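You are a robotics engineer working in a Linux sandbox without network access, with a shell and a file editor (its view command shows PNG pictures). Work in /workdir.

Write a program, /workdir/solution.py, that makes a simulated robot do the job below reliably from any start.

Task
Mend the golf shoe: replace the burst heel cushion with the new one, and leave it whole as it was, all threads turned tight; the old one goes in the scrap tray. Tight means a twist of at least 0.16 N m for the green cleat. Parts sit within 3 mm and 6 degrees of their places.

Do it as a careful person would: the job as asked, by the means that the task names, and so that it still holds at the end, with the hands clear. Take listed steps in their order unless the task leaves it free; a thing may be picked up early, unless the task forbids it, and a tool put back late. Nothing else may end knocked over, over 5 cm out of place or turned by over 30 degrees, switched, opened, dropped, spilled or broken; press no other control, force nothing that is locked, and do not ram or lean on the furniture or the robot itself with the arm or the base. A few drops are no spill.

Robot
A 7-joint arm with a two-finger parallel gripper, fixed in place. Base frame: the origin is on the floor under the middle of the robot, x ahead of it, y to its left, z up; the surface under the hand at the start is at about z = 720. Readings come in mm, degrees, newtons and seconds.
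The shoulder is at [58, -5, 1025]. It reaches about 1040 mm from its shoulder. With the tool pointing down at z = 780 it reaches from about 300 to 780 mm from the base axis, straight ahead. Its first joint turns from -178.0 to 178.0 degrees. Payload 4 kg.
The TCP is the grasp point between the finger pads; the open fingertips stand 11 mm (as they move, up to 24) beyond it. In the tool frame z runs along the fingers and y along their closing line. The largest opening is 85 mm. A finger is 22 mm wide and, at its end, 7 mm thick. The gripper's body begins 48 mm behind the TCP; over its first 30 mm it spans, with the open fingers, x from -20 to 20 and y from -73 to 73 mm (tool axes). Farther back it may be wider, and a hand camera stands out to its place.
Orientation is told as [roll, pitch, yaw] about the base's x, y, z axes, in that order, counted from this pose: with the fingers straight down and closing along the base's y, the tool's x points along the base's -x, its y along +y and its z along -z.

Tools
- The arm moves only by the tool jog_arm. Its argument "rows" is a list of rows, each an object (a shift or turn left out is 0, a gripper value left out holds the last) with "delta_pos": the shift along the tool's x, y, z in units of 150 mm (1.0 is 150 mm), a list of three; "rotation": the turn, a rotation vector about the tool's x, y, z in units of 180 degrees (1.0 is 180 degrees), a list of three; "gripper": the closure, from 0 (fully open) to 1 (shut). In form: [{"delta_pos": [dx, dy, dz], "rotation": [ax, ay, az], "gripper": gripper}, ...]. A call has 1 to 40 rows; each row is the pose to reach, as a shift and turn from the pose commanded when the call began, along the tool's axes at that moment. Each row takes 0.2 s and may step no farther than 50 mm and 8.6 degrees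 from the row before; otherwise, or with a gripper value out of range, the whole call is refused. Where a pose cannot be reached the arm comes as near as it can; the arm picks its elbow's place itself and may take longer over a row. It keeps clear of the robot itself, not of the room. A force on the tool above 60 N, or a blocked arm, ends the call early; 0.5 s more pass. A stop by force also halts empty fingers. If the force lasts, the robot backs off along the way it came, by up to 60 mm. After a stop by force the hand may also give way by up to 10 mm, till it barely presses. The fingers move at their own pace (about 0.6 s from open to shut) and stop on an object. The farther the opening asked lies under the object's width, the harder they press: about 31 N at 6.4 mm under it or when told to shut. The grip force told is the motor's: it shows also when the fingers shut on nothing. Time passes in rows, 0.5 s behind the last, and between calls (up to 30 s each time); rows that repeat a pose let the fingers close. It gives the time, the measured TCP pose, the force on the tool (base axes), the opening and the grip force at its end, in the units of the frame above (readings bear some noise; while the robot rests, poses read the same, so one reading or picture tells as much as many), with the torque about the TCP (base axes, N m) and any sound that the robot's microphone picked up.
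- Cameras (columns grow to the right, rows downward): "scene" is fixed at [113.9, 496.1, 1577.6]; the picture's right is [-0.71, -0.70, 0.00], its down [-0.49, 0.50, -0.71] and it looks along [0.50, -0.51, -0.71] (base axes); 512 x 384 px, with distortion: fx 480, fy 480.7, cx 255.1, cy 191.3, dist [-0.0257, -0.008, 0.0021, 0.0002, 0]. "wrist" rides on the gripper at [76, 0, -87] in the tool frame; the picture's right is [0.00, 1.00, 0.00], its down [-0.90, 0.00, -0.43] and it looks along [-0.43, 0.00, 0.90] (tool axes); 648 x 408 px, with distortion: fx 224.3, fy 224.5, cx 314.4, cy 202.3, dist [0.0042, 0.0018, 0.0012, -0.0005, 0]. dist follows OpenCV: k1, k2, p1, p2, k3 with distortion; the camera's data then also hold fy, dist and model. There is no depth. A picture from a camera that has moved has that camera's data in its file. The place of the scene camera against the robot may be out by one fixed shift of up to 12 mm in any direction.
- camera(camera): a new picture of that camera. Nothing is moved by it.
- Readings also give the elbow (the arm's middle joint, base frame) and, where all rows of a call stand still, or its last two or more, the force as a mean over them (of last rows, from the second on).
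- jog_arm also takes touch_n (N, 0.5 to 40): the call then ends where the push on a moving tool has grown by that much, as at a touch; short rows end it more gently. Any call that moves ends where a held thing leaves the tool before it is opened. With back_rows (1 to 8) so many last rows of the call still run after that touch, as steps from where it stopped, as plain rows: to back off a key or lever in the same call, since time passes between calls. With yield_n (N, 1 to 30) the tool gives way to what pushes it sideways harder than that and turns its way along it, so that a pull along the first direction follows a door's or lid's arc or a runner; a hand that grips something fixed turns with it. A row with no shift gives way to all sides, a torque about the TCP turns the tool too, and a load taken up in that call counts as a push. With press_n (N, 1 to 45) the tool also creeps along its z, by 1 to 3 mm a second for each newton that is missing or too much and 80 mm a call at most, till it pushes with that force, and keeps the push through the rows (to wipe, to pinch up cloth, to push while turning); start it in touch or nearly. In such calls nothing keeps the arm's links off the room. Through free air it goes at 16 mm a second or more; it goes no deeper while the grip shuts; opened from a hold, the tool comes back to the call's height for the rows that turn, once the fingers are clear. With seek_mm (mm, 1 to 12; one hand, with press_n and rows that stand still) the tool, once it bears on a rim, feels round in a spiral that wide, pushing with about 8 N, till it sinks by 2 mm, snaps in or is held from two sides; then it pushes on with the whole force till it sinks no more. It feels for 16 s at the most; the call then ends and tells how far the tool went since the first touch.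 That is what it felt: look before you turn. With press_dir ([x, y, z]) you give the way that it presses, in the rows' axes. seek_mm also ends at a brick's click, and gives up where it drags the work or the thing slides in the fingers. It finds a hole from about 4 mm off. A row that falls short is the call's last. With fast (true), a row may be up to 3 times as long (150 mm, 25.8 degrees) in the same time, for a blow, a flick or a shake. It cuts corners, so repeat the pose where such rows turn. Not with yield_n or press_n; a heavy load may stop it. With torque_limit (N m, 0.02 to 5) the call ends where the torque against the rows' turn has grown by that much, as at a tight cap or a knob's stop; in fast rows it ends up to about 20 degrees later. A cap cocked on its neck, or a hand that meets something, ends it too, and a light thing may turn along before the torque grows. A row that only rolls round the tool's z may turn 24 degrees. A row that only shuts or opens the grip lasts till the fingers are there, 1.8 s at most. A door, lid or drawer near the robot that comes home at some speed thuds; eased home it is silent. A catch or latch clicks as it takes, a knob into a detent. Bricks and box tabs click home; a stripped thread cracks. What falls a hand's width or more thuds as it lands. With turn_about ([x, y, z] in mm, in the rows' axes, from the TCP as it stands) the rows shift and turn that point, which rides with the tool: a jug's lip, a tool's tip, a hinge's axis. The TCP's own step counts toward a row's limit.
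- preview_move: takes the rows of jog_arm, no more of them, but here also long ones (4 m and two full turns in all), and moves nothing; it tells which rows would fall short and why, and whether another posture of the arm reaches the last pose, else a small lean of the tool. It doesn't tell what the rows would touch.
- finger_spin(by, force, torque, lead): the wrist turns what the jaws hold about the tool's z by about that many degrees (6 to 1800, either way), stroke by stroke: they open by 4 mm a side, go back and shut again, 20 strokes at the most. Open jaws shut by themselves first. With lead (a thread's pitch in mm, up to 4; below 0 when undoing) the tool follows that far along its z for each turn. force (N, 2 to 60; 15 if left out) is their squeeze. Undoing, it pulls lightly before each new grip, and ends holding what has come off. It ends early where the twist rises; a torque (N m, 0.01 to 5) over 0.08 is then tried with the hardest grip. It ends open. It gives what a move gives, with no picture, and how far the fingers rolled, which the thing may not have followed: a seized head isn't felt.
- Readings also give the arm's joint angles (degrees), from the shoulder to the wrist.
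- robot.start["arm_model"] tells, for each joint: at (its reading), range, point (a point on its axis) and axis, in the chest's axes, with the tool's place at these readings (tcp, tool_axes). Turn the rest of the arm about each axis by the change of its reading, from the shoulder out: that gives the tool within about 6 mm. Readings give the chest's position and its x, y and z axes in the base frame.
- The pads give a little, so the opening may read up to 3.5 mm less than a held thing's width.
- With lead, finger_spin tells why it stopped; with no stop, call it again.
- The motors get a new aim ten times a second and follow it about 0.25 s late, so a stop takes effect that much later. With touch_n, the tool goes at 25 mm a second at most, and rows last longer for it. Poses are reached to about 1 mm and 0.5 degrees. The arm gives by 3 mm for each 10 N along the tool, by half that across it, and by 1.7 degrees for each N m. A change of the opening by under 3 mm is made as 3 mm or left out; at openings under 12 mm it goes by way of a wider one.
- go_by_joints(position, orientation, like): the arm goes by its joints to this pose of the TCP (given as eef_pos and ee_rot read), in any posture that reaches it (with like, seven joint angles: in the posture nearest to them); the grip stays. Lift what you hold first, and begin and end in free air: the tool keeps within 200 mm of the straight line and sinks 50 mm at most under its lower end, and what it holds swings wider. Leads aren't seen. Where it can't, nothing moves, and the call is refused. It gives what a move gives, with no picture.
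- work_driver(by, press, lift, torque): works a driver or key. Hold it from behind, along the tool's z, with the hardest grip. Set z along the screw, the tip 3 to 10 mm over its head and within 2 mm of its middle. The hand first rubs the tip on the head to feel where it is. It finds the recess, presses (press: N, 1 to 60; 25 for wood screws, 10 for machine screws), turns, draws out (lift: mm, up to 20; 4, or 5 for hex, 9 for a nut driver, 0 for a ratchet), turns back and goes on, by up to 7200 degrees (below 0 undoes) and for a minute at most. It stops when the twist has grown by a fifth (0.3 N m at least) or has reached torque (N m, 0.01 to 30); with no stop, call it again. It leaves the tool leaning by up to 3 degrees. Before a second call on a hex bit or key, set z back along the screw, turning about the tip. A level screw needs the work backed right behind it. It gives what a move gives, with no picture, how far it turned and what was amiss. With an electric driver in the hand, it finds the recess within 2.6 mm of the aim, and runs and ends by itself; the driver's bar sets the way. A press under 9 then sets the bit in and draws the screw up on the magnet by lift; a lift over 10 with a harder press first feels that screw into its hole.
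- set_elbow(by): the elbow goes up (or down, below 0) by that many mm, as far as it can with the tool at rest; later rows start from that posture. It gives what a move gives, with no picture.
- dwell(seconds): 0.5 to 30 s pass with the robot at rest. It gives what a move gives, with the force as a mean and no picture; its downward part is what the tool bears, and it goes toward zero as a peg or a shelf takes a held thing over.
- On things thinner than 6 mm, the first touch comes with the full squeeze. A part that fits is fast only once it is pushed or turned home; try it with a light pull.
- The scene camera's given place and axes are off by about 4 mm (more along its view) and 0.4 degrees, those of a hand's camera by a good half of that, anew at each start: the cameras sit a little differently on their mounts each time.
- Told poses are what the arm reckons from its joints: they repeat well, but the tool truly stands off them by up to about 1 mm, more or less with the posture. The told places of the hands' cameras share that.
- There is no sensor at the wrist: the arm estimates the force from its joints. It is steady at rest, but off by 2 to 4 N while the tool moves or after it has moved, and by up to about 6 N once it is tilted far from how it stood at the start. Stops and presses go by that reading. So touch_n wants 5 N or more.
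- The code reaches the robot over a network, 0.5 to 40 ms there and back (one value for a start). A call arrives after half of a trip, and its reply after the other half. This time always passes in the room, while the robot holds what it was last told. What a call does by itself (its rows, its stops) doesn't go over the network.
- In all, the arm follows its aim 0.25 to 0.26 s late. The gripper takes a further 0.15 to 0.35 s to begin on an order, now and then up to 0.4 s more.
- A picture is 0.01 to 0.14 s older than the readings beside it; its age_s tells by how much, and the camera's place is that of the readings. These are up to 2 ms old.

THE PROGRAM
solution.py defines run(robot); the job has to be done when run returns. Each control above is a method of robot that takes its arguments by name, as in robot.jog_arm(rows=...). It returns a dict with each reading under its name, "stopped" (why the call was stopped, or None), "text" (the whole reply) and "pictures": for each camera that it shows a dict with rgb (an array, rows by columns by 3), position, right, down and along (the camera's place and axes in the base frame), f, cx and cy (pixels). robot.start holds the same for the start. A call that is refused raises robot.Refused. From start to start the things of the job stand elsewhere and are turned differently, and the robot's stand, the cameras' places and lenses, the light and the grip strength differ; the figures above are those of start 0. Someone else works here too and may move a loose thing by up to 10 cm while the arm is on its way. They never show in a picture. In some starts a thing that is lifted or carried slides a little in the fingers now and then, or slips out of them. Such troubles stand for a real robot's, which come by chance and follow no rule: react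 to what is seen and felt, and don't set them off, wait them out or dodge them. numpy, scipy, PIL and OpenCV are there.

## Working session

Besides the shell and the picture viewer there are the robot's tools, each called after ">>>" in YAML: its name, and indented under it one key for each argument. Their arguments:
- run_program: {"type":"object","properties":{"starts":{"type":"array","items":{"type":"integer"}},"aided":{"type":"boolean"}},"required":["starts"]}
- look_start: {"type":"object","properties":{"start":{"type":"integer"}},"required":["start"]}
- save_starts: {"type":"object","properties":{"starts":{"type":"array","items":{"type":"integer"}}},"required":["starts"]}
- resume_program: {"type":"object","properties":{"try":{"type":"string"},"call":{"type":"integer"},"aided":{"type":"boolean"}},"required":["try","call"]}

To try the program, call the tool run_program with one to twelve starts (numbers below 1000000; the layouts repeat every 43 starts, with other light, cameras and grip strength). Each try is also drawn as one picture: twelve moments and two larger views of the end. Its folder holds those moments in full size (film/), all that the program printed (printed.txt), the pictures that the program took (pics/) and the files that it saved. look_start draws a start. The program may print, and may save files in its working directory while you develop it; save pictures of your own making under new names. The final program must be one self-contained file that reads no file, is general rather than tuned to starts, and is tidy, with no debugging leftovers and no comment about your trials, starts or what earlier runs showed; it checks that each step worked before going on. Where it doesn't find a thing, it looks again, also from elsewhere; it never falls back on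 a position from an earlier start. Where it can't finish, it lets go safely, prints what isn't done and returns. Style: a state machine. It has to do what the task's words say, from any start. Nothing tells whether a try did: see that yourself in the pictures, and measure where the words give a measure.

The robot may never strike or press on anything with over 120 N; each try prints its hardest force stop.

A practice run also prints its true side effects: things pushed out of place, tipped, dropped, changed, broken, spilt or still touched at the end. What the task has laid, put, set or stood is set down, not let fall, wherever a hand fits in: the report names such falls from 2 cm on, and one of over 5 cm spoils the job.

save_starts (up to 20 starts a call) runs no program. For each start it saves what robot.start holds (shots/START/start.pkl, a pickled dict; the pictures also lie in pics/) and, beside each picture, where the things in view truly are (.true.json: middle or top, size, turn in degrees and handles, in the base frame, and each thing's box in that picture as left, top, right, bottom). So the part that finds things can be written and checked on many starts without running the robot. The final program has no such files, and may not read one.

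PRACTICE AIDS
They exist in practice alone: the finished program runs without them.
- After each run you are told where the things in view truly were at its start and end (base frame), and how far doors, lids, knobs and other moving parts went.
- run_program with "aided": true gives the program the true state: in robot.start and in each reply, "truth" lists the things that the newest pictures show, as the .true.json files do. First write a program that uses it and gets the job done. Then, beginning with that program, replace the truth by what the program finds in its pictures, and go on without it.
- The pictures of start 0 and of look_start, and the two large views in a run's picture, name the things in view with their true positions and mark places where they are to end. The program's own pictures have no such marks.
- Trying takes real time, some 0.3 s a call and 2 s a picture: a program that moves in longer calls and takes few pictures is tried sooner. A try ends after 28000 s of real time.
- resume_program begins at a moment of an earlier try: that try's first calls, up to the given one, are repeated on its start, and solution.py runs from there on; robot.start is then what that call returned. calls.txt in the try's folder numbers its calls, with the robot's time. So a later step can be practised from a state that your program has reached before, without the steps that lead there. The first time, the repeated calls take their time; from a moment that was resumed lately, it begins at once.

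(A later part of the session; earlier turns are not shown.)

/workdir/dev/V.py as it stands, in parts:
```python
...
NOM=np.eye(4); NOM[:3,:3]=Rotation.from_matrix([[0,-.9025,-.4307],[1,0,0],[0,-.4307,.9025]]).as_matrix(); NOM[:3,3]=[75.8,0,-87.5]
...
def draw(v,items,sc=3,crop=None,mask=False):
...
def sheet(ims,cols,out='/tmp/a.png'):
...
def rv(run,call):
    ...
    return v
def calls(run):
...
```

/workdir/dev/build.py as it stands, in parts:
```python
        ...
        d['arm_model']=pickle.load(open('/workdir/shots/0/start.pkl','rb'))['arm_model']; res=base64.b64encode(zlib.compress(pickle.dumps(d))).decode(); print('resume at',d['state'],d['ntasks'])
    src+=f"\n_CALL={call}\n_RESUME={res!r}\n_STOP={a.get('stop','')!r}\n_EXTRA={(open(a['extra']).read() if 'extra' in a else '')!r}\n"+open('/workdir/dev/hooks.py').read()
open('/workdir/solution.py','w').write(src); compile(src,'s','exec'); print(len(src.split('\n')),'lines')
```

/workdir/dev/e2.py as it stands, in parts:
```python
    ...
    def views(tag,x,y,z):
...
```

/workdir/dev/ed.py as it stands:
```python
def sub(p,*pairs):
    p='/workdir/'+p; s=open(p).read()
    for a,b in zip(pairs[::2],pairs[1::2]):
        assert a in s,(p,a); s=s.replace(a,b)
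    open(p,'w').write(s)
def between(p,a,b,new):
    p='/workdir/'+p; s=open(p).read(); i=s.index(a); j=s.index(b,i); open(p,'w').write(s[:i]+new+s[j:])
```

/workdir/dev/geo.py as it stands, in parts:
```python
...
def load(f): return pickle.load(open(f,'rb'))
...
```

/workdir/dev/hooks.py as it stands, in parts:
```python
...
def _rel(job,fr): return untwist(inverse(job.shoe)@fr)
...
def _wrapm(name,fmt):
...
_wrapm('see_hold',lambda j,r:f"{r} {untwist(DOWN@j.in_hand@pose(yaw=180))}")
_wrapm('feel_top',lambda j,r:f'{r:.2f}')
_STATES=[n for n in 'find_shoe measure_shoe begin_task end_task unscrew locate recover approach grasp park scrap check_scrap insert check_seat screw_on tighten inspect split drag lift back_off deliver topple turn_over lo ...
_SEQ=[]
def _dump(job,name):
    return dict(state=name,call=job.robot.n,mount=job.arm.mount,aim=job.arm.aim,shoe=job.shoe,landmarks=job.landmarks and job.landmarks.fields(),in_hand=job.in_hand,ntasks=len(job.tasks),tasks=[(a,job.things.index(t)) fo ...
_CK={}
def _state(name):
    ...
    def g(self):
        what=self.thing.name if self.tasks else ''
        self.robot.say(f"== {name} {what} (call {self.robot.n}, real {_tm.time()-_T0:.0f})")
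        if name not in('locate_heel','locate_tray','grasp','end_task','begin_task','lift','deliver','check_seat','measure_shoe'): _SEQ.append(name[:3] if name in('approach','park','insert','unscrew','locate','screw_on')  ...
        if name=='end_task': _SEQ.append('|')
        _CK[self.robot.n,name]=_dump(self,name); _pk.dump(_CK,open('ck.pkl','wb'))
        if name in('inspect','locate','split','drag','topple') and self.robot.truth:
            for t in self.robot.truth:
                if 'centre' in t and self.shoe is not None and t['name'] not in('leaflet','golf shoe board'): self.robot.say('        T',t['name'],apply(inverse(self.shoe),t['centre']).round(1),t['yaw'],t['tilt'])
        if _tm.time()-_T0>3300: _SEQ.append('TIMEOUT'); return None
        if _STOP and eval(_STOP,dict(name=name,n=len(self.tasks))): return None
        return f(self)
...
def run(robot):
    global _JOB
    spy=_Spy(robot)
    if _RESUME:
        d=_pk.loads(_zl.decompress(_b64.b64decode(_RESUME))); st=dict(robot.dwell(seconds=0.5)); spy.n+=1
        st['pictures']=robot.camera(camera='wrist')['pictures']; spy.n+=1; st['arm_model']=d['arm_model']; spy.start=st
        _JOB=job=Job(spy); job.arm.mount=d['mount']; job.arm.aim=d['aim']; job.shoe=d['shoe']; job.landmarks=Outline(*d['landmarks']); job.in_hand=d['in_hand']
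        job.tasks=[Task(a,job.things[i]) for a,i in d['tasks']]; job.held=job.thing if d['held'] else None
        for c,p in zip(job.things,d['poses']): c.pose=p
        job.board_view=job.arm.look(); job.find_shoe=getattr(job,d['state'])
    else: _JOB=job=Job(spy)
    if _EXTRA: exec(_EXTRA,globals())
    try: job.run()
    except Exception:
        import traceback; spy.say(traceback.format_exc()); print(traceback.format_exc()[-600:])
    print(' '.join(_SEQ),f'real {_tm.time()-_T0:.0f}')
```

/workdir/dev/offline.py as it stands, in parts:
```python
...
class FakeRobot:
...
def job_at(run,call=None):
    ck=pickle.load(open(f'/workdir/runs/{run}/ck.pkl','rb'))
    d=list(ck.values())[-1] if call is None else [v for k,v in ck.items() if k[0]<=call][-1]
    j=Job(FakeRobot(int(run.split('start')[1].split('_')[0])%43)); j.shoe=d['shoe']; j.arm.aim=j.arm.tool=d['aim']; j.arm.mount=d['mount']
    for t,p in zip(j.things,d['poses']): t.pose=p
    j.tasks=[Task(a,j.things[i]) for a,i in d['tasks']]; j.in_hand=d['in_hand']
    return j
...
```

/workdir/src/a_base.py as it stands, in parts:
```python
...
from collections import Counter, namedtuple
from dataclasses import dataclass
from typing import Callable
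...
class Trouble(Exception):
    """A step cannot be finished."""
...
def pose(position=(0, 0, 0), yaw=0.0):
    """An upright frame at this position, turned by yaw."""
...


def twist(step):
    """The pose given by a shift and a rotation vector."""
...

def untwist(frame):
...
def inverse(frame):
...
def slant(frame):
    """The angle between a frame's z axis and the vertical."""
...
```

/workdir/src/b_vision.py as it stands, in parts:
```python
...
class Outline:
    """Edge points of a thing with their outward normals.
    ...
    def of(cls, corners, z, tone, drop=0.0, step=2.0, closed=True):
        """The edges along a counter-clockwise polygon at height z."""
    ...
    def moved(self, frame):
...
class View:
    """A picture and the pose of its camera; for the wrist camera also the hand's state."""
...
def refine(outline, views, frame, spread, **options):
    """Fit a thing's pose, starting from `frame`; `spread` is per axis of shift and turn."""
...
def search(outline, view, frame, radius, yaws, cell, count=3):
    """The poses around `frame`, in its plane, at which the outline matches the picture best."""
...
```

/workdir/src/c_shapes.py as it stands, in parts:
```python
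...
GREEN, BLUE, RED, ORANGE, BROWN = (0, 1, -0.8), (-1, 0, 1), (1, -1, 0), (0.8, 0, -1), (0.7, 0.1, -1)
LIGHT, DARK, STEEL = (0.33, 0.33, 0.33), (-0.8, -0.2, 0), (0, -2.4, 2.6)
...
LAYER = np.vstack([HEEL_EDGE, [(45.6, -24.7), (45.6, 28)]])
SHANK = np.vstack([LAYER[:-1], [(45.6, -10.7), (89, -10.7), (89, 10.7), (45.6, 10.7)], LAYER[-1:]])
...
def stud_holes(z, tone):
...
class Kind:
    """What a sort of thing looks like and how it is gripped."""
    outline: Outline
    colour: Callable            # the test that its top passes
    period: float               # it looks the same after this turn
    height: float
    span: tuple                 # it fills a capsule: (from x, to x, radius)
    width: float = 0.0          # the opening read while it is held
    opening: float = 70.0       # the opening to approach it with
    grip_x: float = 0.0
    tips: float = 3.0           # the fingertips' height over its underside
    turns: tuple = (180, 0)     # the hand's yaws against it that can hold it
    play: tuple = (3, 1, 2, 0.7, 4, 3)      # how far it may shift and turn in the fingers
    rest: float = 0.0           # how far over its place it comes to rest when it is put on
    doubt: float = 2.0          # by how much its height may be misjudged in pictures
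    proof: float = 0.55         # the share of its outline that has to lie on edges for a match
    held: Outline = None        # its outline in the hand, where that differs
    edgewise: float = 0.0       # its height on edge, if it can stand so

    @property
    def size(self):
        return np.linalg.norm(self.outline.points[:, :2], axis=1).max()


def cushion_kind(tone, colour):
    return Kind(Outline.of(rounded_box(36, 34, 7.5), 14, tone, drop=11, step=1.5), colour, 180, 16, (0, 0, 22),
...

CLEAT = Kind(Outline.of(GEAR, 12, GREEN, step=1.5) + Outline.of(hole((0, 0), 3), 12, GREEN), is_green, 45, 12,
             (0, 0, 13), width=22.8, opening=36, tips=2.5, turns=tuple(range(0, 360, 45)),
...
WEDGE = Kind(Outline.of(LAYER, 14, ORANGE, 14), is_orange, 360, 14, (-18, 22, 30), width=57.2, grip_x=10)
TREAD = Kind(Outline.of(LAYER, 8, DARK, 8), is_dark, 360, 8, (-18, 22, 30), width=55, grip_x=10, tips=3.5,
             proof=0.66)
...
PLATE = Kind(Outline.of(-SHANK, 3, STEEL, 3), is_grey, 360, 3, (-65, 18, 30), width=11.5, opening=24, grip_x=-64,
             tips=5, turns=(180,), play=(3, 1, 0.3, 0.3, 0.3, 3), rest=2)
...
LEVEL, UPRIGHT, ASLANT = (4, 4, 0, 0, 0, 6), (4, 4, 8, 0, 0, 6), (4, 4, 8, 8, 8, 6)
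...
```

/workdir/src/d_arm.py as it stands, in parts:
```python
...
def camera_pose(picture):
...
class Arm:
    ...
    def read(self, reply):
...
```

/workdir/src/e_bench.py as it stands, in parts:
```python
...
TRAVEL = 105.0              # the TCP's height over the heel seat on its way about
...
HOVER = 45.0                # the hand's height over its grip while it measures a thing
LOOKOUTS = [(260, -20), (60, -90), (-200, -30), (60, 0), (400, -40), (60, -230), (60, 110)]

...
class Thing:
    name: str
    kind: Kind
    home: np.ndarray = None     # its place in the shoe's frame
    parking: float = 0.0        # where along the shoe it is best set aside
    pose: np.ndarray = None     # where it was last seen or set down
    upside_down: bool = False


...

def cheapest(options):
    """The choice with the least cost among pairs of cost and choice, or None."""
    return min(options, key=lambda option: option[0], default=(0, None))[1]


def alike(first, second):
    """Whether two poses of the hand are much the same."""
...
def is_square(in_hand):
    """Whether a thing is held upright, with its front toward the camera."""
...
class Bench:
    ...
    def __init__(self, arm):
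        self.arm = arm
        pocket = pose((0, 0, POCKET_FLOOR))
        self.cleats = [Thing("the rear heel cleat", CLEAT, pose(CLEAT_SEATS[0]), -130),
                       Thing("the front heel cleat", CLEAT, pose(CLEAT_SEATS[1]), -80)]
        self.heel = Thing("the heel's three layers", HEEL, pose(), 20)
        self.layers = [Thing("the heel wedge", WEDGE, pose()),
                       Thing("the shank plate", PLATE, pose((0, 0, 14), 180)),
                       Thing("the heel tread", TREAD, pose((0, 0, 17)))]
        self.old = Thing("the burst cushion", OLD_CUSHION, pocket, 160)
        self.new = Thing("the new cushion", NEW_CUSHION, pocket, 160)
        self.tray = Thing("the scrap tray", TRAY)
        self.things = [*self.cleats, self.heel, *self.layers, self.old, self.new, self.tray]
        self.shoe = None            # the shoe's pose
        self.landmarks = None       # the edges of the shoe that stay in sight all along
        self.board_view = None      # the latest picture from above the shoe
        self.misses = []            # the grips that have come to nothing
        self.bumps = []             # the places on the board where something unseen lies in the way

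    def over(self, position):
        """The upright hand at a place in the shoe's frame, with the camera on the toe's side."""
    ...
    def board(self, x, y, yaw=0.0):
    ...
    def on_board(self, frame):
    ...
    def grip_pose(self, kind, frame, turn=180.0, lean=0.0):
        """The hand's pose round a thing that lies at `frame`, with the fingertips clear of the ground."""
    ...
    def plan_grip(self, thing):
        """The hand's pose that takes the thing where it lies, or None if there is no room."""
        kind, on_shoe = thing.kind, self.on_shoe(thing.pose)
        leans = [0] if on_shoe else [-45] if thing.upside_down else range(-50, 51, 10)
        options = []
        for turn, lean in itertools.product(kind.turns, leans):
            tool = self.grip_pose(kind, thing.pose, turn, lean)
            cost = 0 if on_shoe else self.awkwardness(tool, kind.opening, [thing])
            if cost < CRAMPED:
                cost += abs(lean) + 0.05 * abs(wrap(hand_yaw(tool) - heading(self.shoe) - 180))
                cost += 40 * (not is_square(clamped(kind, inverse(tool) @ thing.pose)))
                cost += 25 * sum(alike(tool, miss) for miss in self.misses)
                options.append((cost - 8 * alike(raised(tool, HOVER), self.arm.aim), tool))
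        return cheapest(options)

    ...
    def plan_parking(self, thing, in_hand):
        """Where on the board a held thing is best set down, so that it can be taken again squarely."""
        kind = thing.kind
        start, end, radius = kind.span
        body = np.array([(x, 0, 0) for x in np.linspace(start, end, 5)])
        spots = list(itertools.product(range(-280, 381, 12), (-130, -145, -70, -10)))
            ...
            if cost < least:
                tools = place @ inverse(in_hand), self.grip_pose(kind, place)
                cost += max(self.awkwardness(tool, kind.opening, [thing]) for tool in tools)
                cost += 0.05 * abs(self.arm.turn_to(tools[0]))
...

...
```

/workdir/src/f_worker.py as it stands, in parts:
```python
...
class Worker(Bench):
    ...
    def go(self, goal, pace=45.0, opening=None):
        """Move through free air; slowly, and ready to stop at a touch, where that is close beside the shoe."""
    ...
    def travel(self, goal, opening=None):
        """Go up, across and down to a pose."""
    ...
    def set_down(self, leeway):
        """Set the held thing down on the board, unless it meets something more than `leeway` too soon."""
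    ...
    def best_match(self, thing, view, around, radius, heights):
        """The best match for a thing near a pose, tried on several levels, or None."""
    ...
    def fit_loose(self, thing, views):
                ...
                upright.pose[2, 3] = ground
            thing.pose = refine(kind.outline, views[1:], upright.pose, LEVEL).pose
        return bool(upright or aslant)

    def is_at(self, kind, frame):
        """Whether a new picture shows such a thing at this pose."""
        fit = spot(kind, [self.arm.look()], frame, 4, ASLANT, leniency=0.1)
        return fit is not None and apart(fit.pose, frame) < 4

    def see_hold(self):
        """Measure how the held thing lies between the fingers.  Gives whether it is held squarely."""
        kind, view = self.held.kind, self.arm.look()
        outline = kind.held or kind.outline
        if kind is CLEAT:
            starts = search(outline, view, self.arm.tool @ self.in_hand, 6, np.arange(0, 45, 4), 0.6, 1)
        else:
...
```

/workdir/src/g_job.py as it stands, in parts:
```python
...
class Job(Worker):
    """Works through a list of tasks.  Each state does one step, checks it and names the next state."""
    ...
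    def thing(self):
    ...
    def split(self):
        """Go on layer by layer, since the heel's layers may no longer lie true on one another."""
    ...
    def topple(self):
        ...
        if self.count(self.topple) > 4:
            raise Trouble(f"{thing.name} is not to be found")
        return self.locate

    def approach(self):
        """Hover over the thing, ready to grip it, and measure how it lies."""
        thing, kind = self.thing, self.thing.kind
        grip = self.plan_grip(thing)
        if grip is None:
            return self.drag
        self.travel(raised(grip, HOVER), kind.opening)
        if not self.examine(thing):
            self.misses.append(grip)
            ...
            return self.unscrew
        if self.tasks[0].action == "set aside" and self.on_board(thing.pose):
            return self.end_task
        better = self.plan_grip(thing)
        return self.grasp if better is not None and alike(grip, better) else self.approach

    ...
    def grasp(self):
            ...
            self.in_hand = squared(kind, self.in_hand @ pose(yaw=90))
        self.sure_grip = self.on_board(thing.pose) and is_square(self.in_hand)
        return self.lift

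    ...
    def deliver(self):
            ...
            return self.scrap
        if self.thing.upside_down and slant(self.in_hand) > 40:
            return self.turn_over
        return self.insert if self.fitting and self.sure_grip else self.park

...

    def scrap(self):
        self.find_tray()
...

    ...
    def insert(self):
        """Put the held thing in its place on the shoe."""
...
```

```bash
cd /workdir && python3 - <<'E'
import glob,re
for f in sorted(glob.glob('runs/02[0-5]*/log.txt')):
    L=open(f).read().split('\n'); 
    for i,l in enumerate(L):
        if l.startswith("== recover the") and 'cleat' in l:
            st=[x for x in L[max(0,i-4):i] if 'STAGED' in x]
            T=[]
            j=next((k for k in range(i,len(L)) if L[k].startswith('== locate')),i)
            for x in L[j+1:j+14]:
                m=re.match(r'\s+T green cleat (\[.*\]) (\S+) (\S+)',x)
                if m:
                    p=tuple(round(float(v)) for v in m.group(1)[1:-1].split())
                    if not (p[0]>110 and p[2]>15) and not(abs(p[1]+130)<2 and m.group(3)=='0' and False) and not (abs(abs(p[0])-31)<2 and abs(p[1])<2): T.append(f"{p}t{m.group(3)}".replace(' ',''))
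            seq=[]
            for x in L[i+1:]:
                if x.startswith('== end_task'): seq.append('OK'); break
                if x.startswith('=='): seq.append(x.split()[1][:3])
            end=open(f.replace('log.txt','printed.txt')).read().split('\n')[0][:8]
            print(f[5:-8],re.sub(r' +',' ',st[0][12:].split(']')[0]) if st else 'REAL',*T,len(seq),seq[-1],'|',end)
E
```

```text
020_start10 ['unscrew', 'rear', 'y-30' (-73,-64,-124)t180 7 OK | Stopped:
020_start10 ['unscrew', 'front', 'y-60' (-51,-130,-124)t180 (22,-60,-108)t0 42 dra | Stopped:
020_start12 ['fit', 'front', 'z70' (-51,-130,-125)t0 (-51,-93,-119)t90 80 par | Stopped:
020_start14 ['unscrew', 'rear', 'y-90' (-43,-91,-124)t0 7 OK | Stopped:
020_start14 ['unscrew', 'front', 'y-100' (-218,-130,-124)t0 (-32,-99,-124)t0 7 OK | Stopped:
020_start16 ['unscrew', 'rear', 'y-70' (-45,-77,-124)t0 7 OK | The shoe
020_start16 ['unscrew', 'front', 'y-25' (-50,-129,-124)t0 (23,-26,32)t0 10 OK | The shoe
020_start20 ['fit', 'front', 'y-45' (-51,-131,-124)t0 (37,-75,-118)t90 29 top | Stopped:
020_start3 ['unscrew', 'rear', 'y-35' (-73,-25,-118)t90 28 top | Stopped:
020_start31 REAL (-64,-131,-124)t0 (5,-106,-124)t0 7 OK | Stopped:
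020_start31 ['fit', 'rear', 'y-30' (27,-177,-118)t90 20 top | Stopped:
020_start31 REAL (-286,-20,-849)t90 2 top | Stopped:
020_start5 ['fit', 'rear', 'z-20' (-52,-129,-123)t0 9 OK | The shoe
020_start7 ['unscrew', 'rear', 'y-55' (-29,-73,-118)t90 18 OK | Stopped:
020_start7 ['unscrew', 'front', 'y-42' (-44,-130,-124)t0 (39,-76,-118)t90 33 app | Stopped:
022_start10 ['unscrew', 'rear', 'y-30' (-282,-221,-129)t90 19 OK | The shoe
022_start10 ['unscrew', 'front', 'y-60' (-51,-130,-124)t180 (16,-59,-108)t0 7 OK | The shoe
022_start10 ['fit', 'rear', 'y-25' (30,-25,32)t180 38 OK | The shoe
022_start12 ['fit', 'front', 'z70' (-52,-130,-125)t0 (-16,-109,-125)t0 9 OK | The shoe
022_start14 ['unscrew', 'rear', 'y-90' (-45,-100,-124)t0 7 OK | The shoe
022_start14 ['fit', 'front', 'y-100' (-220,-130,-124)t0 (-74,-98,-124)t0 9 OK | The shoe
022_start14 ['fit', 'rear', 'y-80' (-114,-79,-124)t0 9 OK | The shoe
022_start16 ['unscrew', 'rear', 'y-70' (-42,-70,-124)t0 7 OK | Stopped:
022_start16 ['unscrew', 'front', 'y-25' (-53,-129,-124)t0 (26,-25,32)t0 10 OK | Stopped:
022_start26 ['fit', 'front', 'y-60' (-52,-130,-124)t0 (49,-75,-116)t51 27 OK | The shoe
022_start3 ['unscrew', 'rear', 'y-35' (-82,-35,-124)t0 12 OK | Stopped:
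022_start3 REAL (-94,-44,-124)t0 7 OK | Stopped:
022_start3 ['unscrew', 'front', 'y-48' (-53,-130,-124)t0 (20,-75,-124)t180 29 OK | Stopped:
022_start3 ['fit', 'front', 'y-38' (-54,-130,-124)t0 (116,-180,-118)t90 54 bac | Stopped:
022_start31 ['fit', 'rear', 'y-30' (12,-391,-129)t90 4 top | Stopped:
022_start5 ['fit', 'rear', 'z-20' (-52,-130,-123)t0 9 OK | The shoe
022_start7 ['unscrew', 'rear', 'y-55' (-40,-55,-108)t0 7 OK | find_sho
022_start7 ['unscrew', 'front', 'y-42' (-220,-130,-124)t0 (4,-77,-118)t90 13 OK | find_sho
022_start7 ['fit', 'front', 'y-33' (-220,-130,-124)t0 (4,-118,-124)t180 46 OK | find_sho
022_start7 REAL (-220,-130,-124)t0 (-52,-128,-124)t180 27 OK | find_sho
024_start10 ['unscrew', 'rear', 'y-30' (-76,-31,-124)t0 7 OK | The shoe
024_start12 ['fit', 'front', 'y-70' (-52,-126,-125)t0 (18,-132,-125)t0 9 OK | The shoe
024_start16 ['unscrew', 'front', 'y-25' (-51,-131,-124)t0 (27,-24,32)t0 10 OK | The shoe
024_start20 ['fit', 'front', 'y-45' (-220,-131,-124)t0 (11,-93,-124)t180 32 OK | The shoe
024_start26 ['unscrew', 'rear', 'y-100' (-47,-100,-124)t0 7 OK | The shoe
024_start26 ['fit', 'front', 'y-20' (-209,-130,-124)t0 (34,-17,32)t0 16 OK | The shoe
024_start26 REAL (-209,-130,-124)t0 (-50,-130,-124)t0 9 OK | The shoe
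024_start3 ['unscrew', 'rear', 'y-35' (-59,-55,-118)t90 10 OK | Stopped:
024_start3 ['unscrew', 'front', 'y-48' (-54,-130,-124)t180 (19,-153,-118)t90 9 OK | Stopped:
024_start3 ['fit', 'front', 'y-38' (-54,-130,-124)t180 (58,-9,-108)t180 6 top | Stopped:
024_start31 ['fit', 'rear', 'y-30' (69,-272,-134)t180 32 OK | The shoe
024_start7 ['fit', 'rear', 'z80' (-220,-128,-124)t0 9 OK | The shoe
025_start12 ['fit', 'rear', 'z60' (-52,-129,-125)t0 9 OK | The shoe
025_start14 ['fit', 'rear', 'y-10' (65,-28,7)t180 40 loc | Stopped:
025_start16 ['unscrew', 'rear', 'z60' (-54,-130,-124)t0 7 OK | The shoe
025_start2 ['unscrew', 'front', 'y-110' (-53,-130,-124)t0 (11,-110,-124)t0 7 OK | The burs
025_start26 ['fit', 'front', 'z50' (-52,-131,-124)t0 (8,-130,-124)t0 9 OK | The burs
025_start26 REAL (-51,-129,-124)t0 9 OK | The burs
025_start28 ['unscrew', 'front', 'z0' (-52,-130,-124)t0 (8,-130,-124)t0 7 OK | The shoe
025_start31 ['fit', 'rear', 'y-110' (-37,-100,-124)t0 19 OK | The shoe
025_start31 REAL (-64,-145,-124)t0 9 OK | The shoe
025_start4 ['unscrew', 'rear', 'y-120' (-52,-122,-124)t0 7 OK | The shoe
```

```bash
cd /workdir && cat > /tmp/t.py <<'E'
exec(open('/workdir/dev/V.py').read())
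import re
K={'heel tread':(LAYER,8,DARK,LIGHT),'heel wedge':(LAYER,14,ORANGE,ORANGE),'shank plate':(-SHANK,3,STEEL,STEEL)}
data=[]
for f in sorted(glob.glob('runs/02[245]*/log.txt')):
    run=f.split('/')[1]; L=open(f).read().split('\n'); st=''; seen={}
    for i,l in enumerate(L):
        if l.startswith('=='): st=l
        m=re.match(r'== approach the (heel tread|heel wedge|shank plate)',st)
        if m and 'spot r25 n2 A [' in l:
            p=[float(x) for x in re.search(r'\[(.*?)\]',l).group(1).split()]
            cs=[int(x.split()[0]) for x in L[max(0,i-8):i] if x.endswith('picture')][-2:]
            if len(cs)==2 and seen.setdefault(m.group(1),0)<3: seen[m.group(1)]+=1; data.append((run,m.group(1),cs,p))
pickle.dump(data,open('/tmp/layers.pkl','wb'))
print(len(data))
for run,name,cs,p in sorted(data,key=lambda d:d[1]):
    vs=[rv(run,c) for c in cs]; fr=vs[-1].shoe@twist(p); cor,h,tone,ht=K[name]; out=[]
    for holes in (0,1):
        s=[]
        for c in (cor,cor[::-1]*[1,-1]):
            o=Outline.of(c,h,tone,h)
            if holes: o=o+stud_holes(h,ht)
            s.append(refine(o,vs,fr,ASLANT).support)
        out.append(f"{s[0]:.2f}/{s[1]:.2f} {s[0]-s[1]:+.2f}")
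    print(name,run,cs[1],f"z{p[2]:.0f} t{slant(fr):.0f}",*out,sep='  ')
E
python3 /tmp/t.py
```

```text
59
heel tread  022_start1  220  z-105 t17  0.66/0.66 -0.00  0.73/0.63 +0.09
heel tread  022_start12  196  z-114 t1  0.85/0.79 +0.06  0.87/0.72 +0.15
heel tread  022_start12  216  z-131 t0  0.97/0.85 +0.12  0.93/0.78 +0.15
heel tread  022_start12  333  z-130 t1  0.98/0.88 +0.10  0.94/0.82 +0.12
heel tread  022_start26  93  z-113 t1  0.90/0.76 +0.14  0.90/0.72 +0.18
heel tread  022_start26  113  z-130 t1  0.99/0.92 +0.07  0.94/0.85 +0.10
heel tread  022_start26  316  z-130 t1  0.98/0.88 +0.10  0.94/0.81 +0.13
heel tread  022_start28  91  z-117 t23  0.78/0.72 +0.06  0.78/0.72 +0.06
heel tread  022_start28  111  z-130 t1  0.98/0.85 +0.14  0.94/0.79 +0.16
heel tread  022_start28  452  z-130 t1  0.97/0.86 +0.11  0.93/0.80 +0.13
heel tread  024_start12  207  z-113 t1  0.83/0.77 +0.06  0.89/0.71 +0.18
heel tread  024_start12  227  z-130 t1  0.96/0.81 +0.14  0.90/0.77 +0.14
heel tread  024_start12  344  z-130 t1  0.97/0.85 +0.12  0.92/0.79 +0.13
heel tread  025_start1  283  z-114 t1  0.88/0.81 +0.07  0.86/0.74 +0.12
heel tread  025_start1  303  z-130 t1  0.99/0.86 +0.12  0.95/0.81 +0.14
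heel tread  025_start1  489  z-130 t1  0.97/0.91 +0.05  0.93/0.84 +0.10
heel tread  025_start16  261  z-113 t1  0.99/0.90 +0.10  0.97/0.84 +0.13
heel tread  025_start16  290  z-130 t1  0.98/0.85 +0.13  0.93/0.79 +0.15
heel tread  025_start16  409  z-130 t0  0.93/0.83 +0.10  0.88/0.77 +0.11
heel tread  025_start17  127  z-111 t2  0.82/0.76 +0.06  0.85/0.70 +0.15
heel tread  025_start17  168  z-131 t1  0.79/0.74 +0.05  0.78/0.72 +0.06
heel wedge  022_start12  266  z-130 t1  0.98/0.89 +0.09  0.95/0.84 +0.11
heel wedge  022_start12  273  z-131 t1  0.97/0.90 +0.07  0.92/0.83 +0.09
heel wedge  022_start26  164  z-130 t1  1.00/0.92 +0.07  0.97/0.85 +0.13
heel wedge  022_start26  256  z-130 t1  1.00/0.94 +0.06  0.98/0.86 +0.12
heel wedge  022_start28  281  z-120 t13  0.95/0.93 +0.02  0.94/0.85 +0.09
heel wedge  022_start28  301  z-130 t2  0.99/0.85 +0.14  0.99/0.79 +0.20
heel wedge  022_start28  392  z-130 t1  0.99/0.81 +0.18  0.99/0.79 +0.20
heel wedge  024_start12  277  z-130 t1  0.98/0.88 +0.11  0.98/0.82 +0.15
heel wedge  024_start12  284  z-130 t1  0.99/0.92 +0.08  0.95/0.84 +0.11
heel wedge  025_start1  401  z-131 t0  0.99/0.94 +0.05  0.89/0.81 +0.07
heel wedge  025_start1  409  z-131 t0  1.00/0.96 +0.04  0.91/0.85 +0.06
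heel wedge  025_start1  429  z-130 t1  0.99/0.90 +0.09  0.97/0.83 +0.14
heel wedge  025_start16  342  z-130 t1  1.00/0.91 +0.08  1.00/0.87 +0.13
heel wedge  025_start16  349  z-130 t1  0.99/0.94 +0.05  0.97/0.87 +0.11
heel wedge  025_start17  225  z-130 t0  0.89/0.93 -0.03  0.80/0.81 -0.00
heel wedge  025_start17  339  z-130 t0  0.97/0.96 +0.01  0.82/0.83 -0.01
heel wedge  025_start17  359  z-130 t2  0.97/0.85 +0.11  0.91/0.74 +0.17
shank plate  022_start12  231  z-118 t1  0.97/0.70 +0.27  0.95/0.73 +0.22
shank plate  022_start12  252  z-130 t1  0.96/0.71 +0.25  0.92/0.72 +0.20
shank plate  022_start12  302  z-130 t1  0.95/0.68 +0.27  0.93/0.73 +0.20
shank plate  022_start26  128  z-116 t1  0.91/0.68 +0.23  0.92/0.72 +0.20
shank plate  022_start26  149  z-129 t1  0.87/0.64 +0.23  0.86/0.69 +0.17
shank plate  022_start26  285  z-130 t0  0.86/0.64 +0.23  0.85/0.68 +0.18
shank plate  022_start28  126  z-118 t22  0.90/0.61 +0.29  0.89/0.67 +0.23
shank plate  022_start28  147  z-130 t1  0.96/0.66 +0.30  0.94/0.70 +0.24
shank plate  022_start28  421  z-130 t1  0.96/0.69 +0.27  0.92/0.69 +0.23
shank plate  024_start12  242  z-121 t15  0.75/0.54 +0.22  0.68/0.50 +0.18
shank plate  024_start12  263  z-130 t1  0.96/0.68 +0.28  0.93/0.71 +0.22
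shank plate  024_start12  313  z-130 t0  0.92/0.64 +0.29  0.90/0.66 +0.24
shank plate  025_start1  319  z-116 t0  0.76/0.51 +0.25  0.77/0.55 +0.22
shank plate  025_start1  340  z-130 t1  0.99/0.70 +0.29  0.97/0.73 +0.24
shank plate  025_start1  458  z-130 t0  0.99/0.71 +0.28  0.97/0.74 +0.23
shank plate  025_start16  307  z-116 t1  0.94/0.70 +0.24  0.94/0.73 +0.21
shank plate  025_start16  328  z-130 t1  0.97/0.70 +0.27  0.95/0.72 +0.23
shank plate  025_start16  378  z-130 t1  0.92/0.67 +0.25  0.89/0.68 +0.21
shank plate  025_start17  189  z-127 t4  0.77/0.53 +0.24  0.72/0.52 +0.19
shank plate  025_start17  210  z-129 t1  0.83/0.61 +0.22  0.84/0.64 +0.19
shank plate  025_start17  388  z-129 t1  0.95/0.66 +0.29  0.94/0.71 +0.23
```

```bash
cd /workdir && cat > /tmp/e.py <<'E'
exec(open('/workdir/dev/ed.py').read())
sub('src/a_base.py','from dataclasses import dataclass','from dataclasses import dataclass, replace')
sub('src/c_shapes.py','''CLEAT = Kind(''','''def overturned(kind, stilt=0.0, **traits):
    """The same heel layer lying on its face, on which a rib may stand out by `stilt`."""
    mirror = pose((0, 0, stilt)) @ np.diag([1, -1, 1, 1])
    return replace(kind, outline=kind.outline.moved(mirror), height=kind.height + stilt, **traits)


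CLEAT = Kind(''')
sub('src/e_bench.py','''    kind: Kind
    home''','''    face: Kind
    home''','''    pose: np.ndarray = None     # where it was last seen or set down
    upside_down: bool = False
''','''    back: Kind = None           # what it is like when upside down, where that differs
    pose: np.ndarray = None     # where it was last seen or set down
    upside_down: bool = False

    @property
    def kind(self):
        return self.back if self.upside_down and self.back else self.face
''','''[Thing("the heel wedge", WEDGE, pose()),
                       Thing("the shank plate", PLATE, pose((0, 0, 14), 180)),
                       Thing("the heel tread", TREAD, pose((0, 0, 17)))]''','''[Thing("the heel wedge", WEDGE, pose(), back=overturned(WEDGE, grip_x=-12, width=55)),
                       Thing("the shank plate", PLATE, pose((0, 0, 14), 180),
                             back=overturned(PLATE, stilt=9, width=21, opening=38)),
                       Thing("the heel tread", TREAD, pose((0, 0, 17)), back=overturned(TREAD, grip_x=-12))]''',
'''LOOKOUTS =''','''OVERTURN = -50              # the hand's lean when it takes a thing to turn it over
LOOKOUTS =''',
'''        leans = [0] if on_shoe else [-45] if thing.upside_down else range(-50, 51, 10)
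''','''        leans = [0] if on_shoe else range(-50, 51, 10)
''','''                cost += 25 * sum(''','''                cost += 200 * (thing.upside_down and lean != OVERTURN)
                cost += 25 * sum(''',
'''self.grip_pose(kind, place)
''','''self.grip_pose(kind, place, lean=OVERTURN * thing.upside_down)
''','''def cheapest(options):''','''def toppled(kind, frame):
    """Where a layer comes to lie when it is stood on its far end, tilted beyond the upright and let go."""
    end = kind.outline.points[:, 0].max()
    return frame @ twist([end, 0, kind.outline.points[0, 2], 0, -106, 0]) @ pose((end, 0, 0), 180)


def cheapest(options):''')
sub('src/f_worker.py','''            thing.pose = refine(kind.outline, views[1:], upright.pose, LEVEL).pose
        return bool(upright or aslant)
''','''            thing.pose = refine(kind.outline, views[1:], upright.pose, LEVEL).pose
        if thing.back and (upright or aslant):
            self.tell_face(thing, views)
        return bool(upright or aslant)

    def tell_face(self, layer, views):
        """See which way up a layer lies, by the lopsided outline round its holes."""
        face, back = (refine(kind.outline + stud_holes(kind.height, LIGHT if layer.face is TREAD else kind.tone),
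                             views, layer.pose @ pose((0, 0, layer.kind.height - kind.height)), ASLANT)
                      for kind in (layer.face, layer.back))
        was, layer.upside_down = layer.upside_down, back.support > face.support + 0.03
        if was or layer.upside_down:
            layer.pose = (back if layer.upside_down else face).pose
''')
sub('src/c_shapes.py','''    @property
    def size(self):''','''    @property
    def tone(self):
        return self.outline.tones[0]

    @property
    def size(self):''')
sub('src/g_job.py','''            raise Trouble(f"{thing.name} is not to be found")
        return self.locate
''','''            raise Trouble(f"{thing.name} is not to be found")
        return self.postpone if thing.back else self.locate

    def postpone(self):
        """Clear away the layers that may cover this one, and look for its other side after that."""
        self.thing.upside_down = not self.thing.upside_down
        if not self.fitting:
            task = self.tasks.pop(0)
            self.tasks.insert(sum(other.action == "set aside" for other in self.tasks), task)
        return self.locate
''','''"set aside" and self.on_board(thing.pose):''','''"set aside" and self.on_board(thing.pose) and not thing.upside_down:''',
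'''        return self.grasp if better is not None and alike(grip, better) else self.approach''',
'''        return self.grasp if better is not None and thing.kind is kind and alike(grip, better) else self.approach''',
'''self.on_board(thing.pose) and is_square(self.in_hand)
''','''self.on_board(thing.pose) and is_square(self.in_hand) and not thing.upside_down
''','''        if self.thing.upside_down and slant(self.in_hand) > 40:
            return self.turn_over
''','''        if self.thing.upside_down and self.in_hand[0, 2] > 0.7:
            return self.turn_over if self.thing.kind is CLEAT else self.tip_over
''','''    def scrap(self):''','''    def tip_over(self):
        """Stand the layer, which is held aslant, on its end and let it tip over onto its back."""
        layer = self.held
        self.travel(self.over((60, -130, TRAVEL)))
        self.see_hold()
        self.in_hand = toppled(layer.kind, self.in_hand)
        self.set_down(leeway=math.inf)
        layer.upside_down = False
        return self.approach

    def scrap(self):''')
sub('dev/hooks.py','locate_heel locate_tray\'.split()','locate_heel locate_tray postpone tip_over\'.split()',
"_wrapm('feel_top'","_wrapm('tell_face',lambda j,r:f'{j.thing.upside_down} {_rel(j,j.thing.pose)}')\n_wrapm('feel_top'")
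E
python3 /tmp/e.py; cat > /tmp/t.py <<'E'
exec(open('/workdir/dev/offline.py').read())
run='runs/026_start430'
cams=[int(l.split()[0]) for l in open(run+'/calls.txt') if 'camera' in l]
fs=[f for f in sorted(glob.glob(run+'/pics/*_wrist.png')) if '/000_' not in f]
m=dict(zip(cams,fs))
def V(c):
    p=json.load(open(m[c][:-4]+'.json')); p['rgb']=cv2.imread(m[c])[:,:,::-1].copy()
    cam=camera_pose(p); v=View(p,cam,cam@inverse(NOM),85); v.raw=p['rgb']; v.name=str(c); return v
j=Job(FakeRobot(0)); j.shoe=pose((633,115,861),-90)
for c_ in j.cleats: c_.pose=j.board(-50,-130)
ims=[]
for c in (80,83,85):
    v=V(c); items=[]
    for t in j.layers:
        for ud in (False,True):
            t.upside_down=ud
            f=j.best_match(t,v,j.shoe@pose((60,0,0)),110,range(-5,56,15)); g=j.best_match(t,v,j.board(20,-100),260,(0,15))
            for n,x in (('shoe',f),('board',g)):
                if x: print(c,t.name,ud,n,untwist(inverse(j.shoe)@x.pose),f'{x.support:.2f}'); items.append((t.kind.outline,x.pose))
    ims.append(draw(v,items,2,crop=(220,80,480,340)))
sheet(ims,3)
E
python3 /tmp/t.py
```

```text
80 the heel wedge False shoe [-8.72  1.98 21.25 21.14 -3.67 -0.13] 0.89
80 the heel wedge True shoe [-1.63  2.49 23.54 19.15 -1.25  2.93] 0.88
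80 the shank plate False board [   2.63 -126.01 -115.75   -0.7     0.59 -159.02] 0.80
80 the shank plate True board [   2.87 -125.69 -124.04    0.21   -1.24 -159.07] 0.99
83 the heel wedge False shoe [-0.48  2.03 26.25 26.01  0.14 -0.42] 0.86
83 the heel wedge True shoe [-2.19  2.44 22.92 18.58 -0.84  2.96] 0.89
83 the shank plate False board [   2.86 -125.8  -115.27   -0.23    0.3  -158.96] 0.79
83 the shank plate True board [   3.8  -124.62 -121.77    1.32    0.61 -158.78] 0.99
85 the heel wedge False shoe [-1.41  1.72 24.52 23.09  0.13 -0.16] 1.00
85 the heel wedge True shoe [-2.    2.24 22.89 16.72  0.99  2.46] 1.00
85 the shank plate False board [   2.87 -125.9  -115.42   -1.77    1.98 -159.21] 0.77
85 the shank plate True board [   2.84 -125.86 -124.34   -0.47   -1.64 -159.25] 0.98
```

View /tmp/a.png

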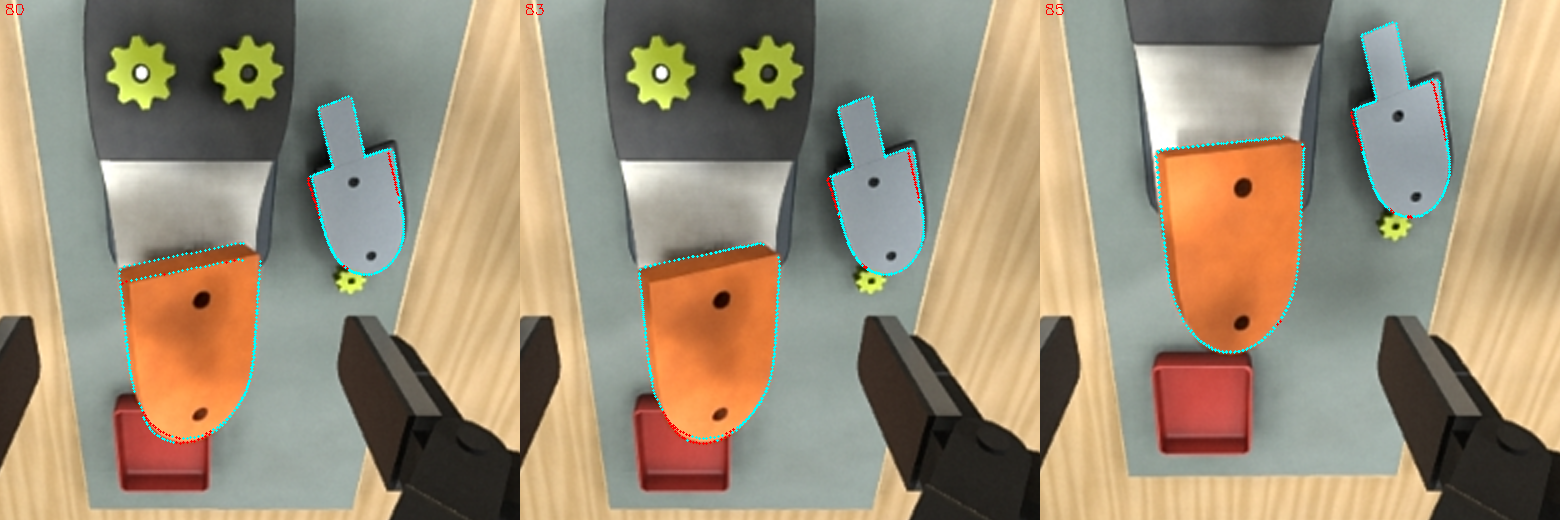

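```bash
cd /workdir && cat > /tmp/e.py <<'E'
exec(open('/workdir/dev/ed.py').read())
sub('src/g_job.py','self.in_hand[0, 2] > 0.7:','self.in_hand[0, 2] > 0.68:')
sub('dev/hooks.py','_T0>3300','_T0>5000',"held=job.held is not None)","held=job.held is not None,ud=[t.upside_down for t in job.things])",
"        for c,p in zip(job.things,d['poses']): c.pose=p\n","        for c,p in zip(job.things,d['poses']): c.pose=p\n        for c,p in zip(job.things,d.get('ud',[])): c.upside_down=p\n",
"if name in('inspect','locate','split','drag','topple')","if name in('inspect','locate','split','drag','topple','tip_over')")
sub('dev/offline.py',"    j.tasks=","    for t,p in zip(j.things,d.get('ud',[])): t.upside_down=p\n    j.tasks=")
E
python3 /tmp/e.py; ls shots | tr '\n' ' '; python3 dev/mkdrop.py 0: 1:set/three/y-35 5:set/three/y-40 8:set/three/y-30 12:set/three/y-45 13:fit/three/y-55 16:set/three/y-50 20:set/three/y-58 28:fit/three/y-50 26:fit/three/y-40 10:fit/three/y-32 22:set/three/y-26 && python3 dev/build.py extra=dev/drop.py "stop=name=='begin_task' and n<=6"
```

```text
0 1 10 11 12 13 14 15 16 17 18 19 2 20 21 22 23 24 25 26 27 28 29 3 30 31 32 33 34 35 36 37 38 39 4 5 6 7 8 9 12
1735 lines
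```

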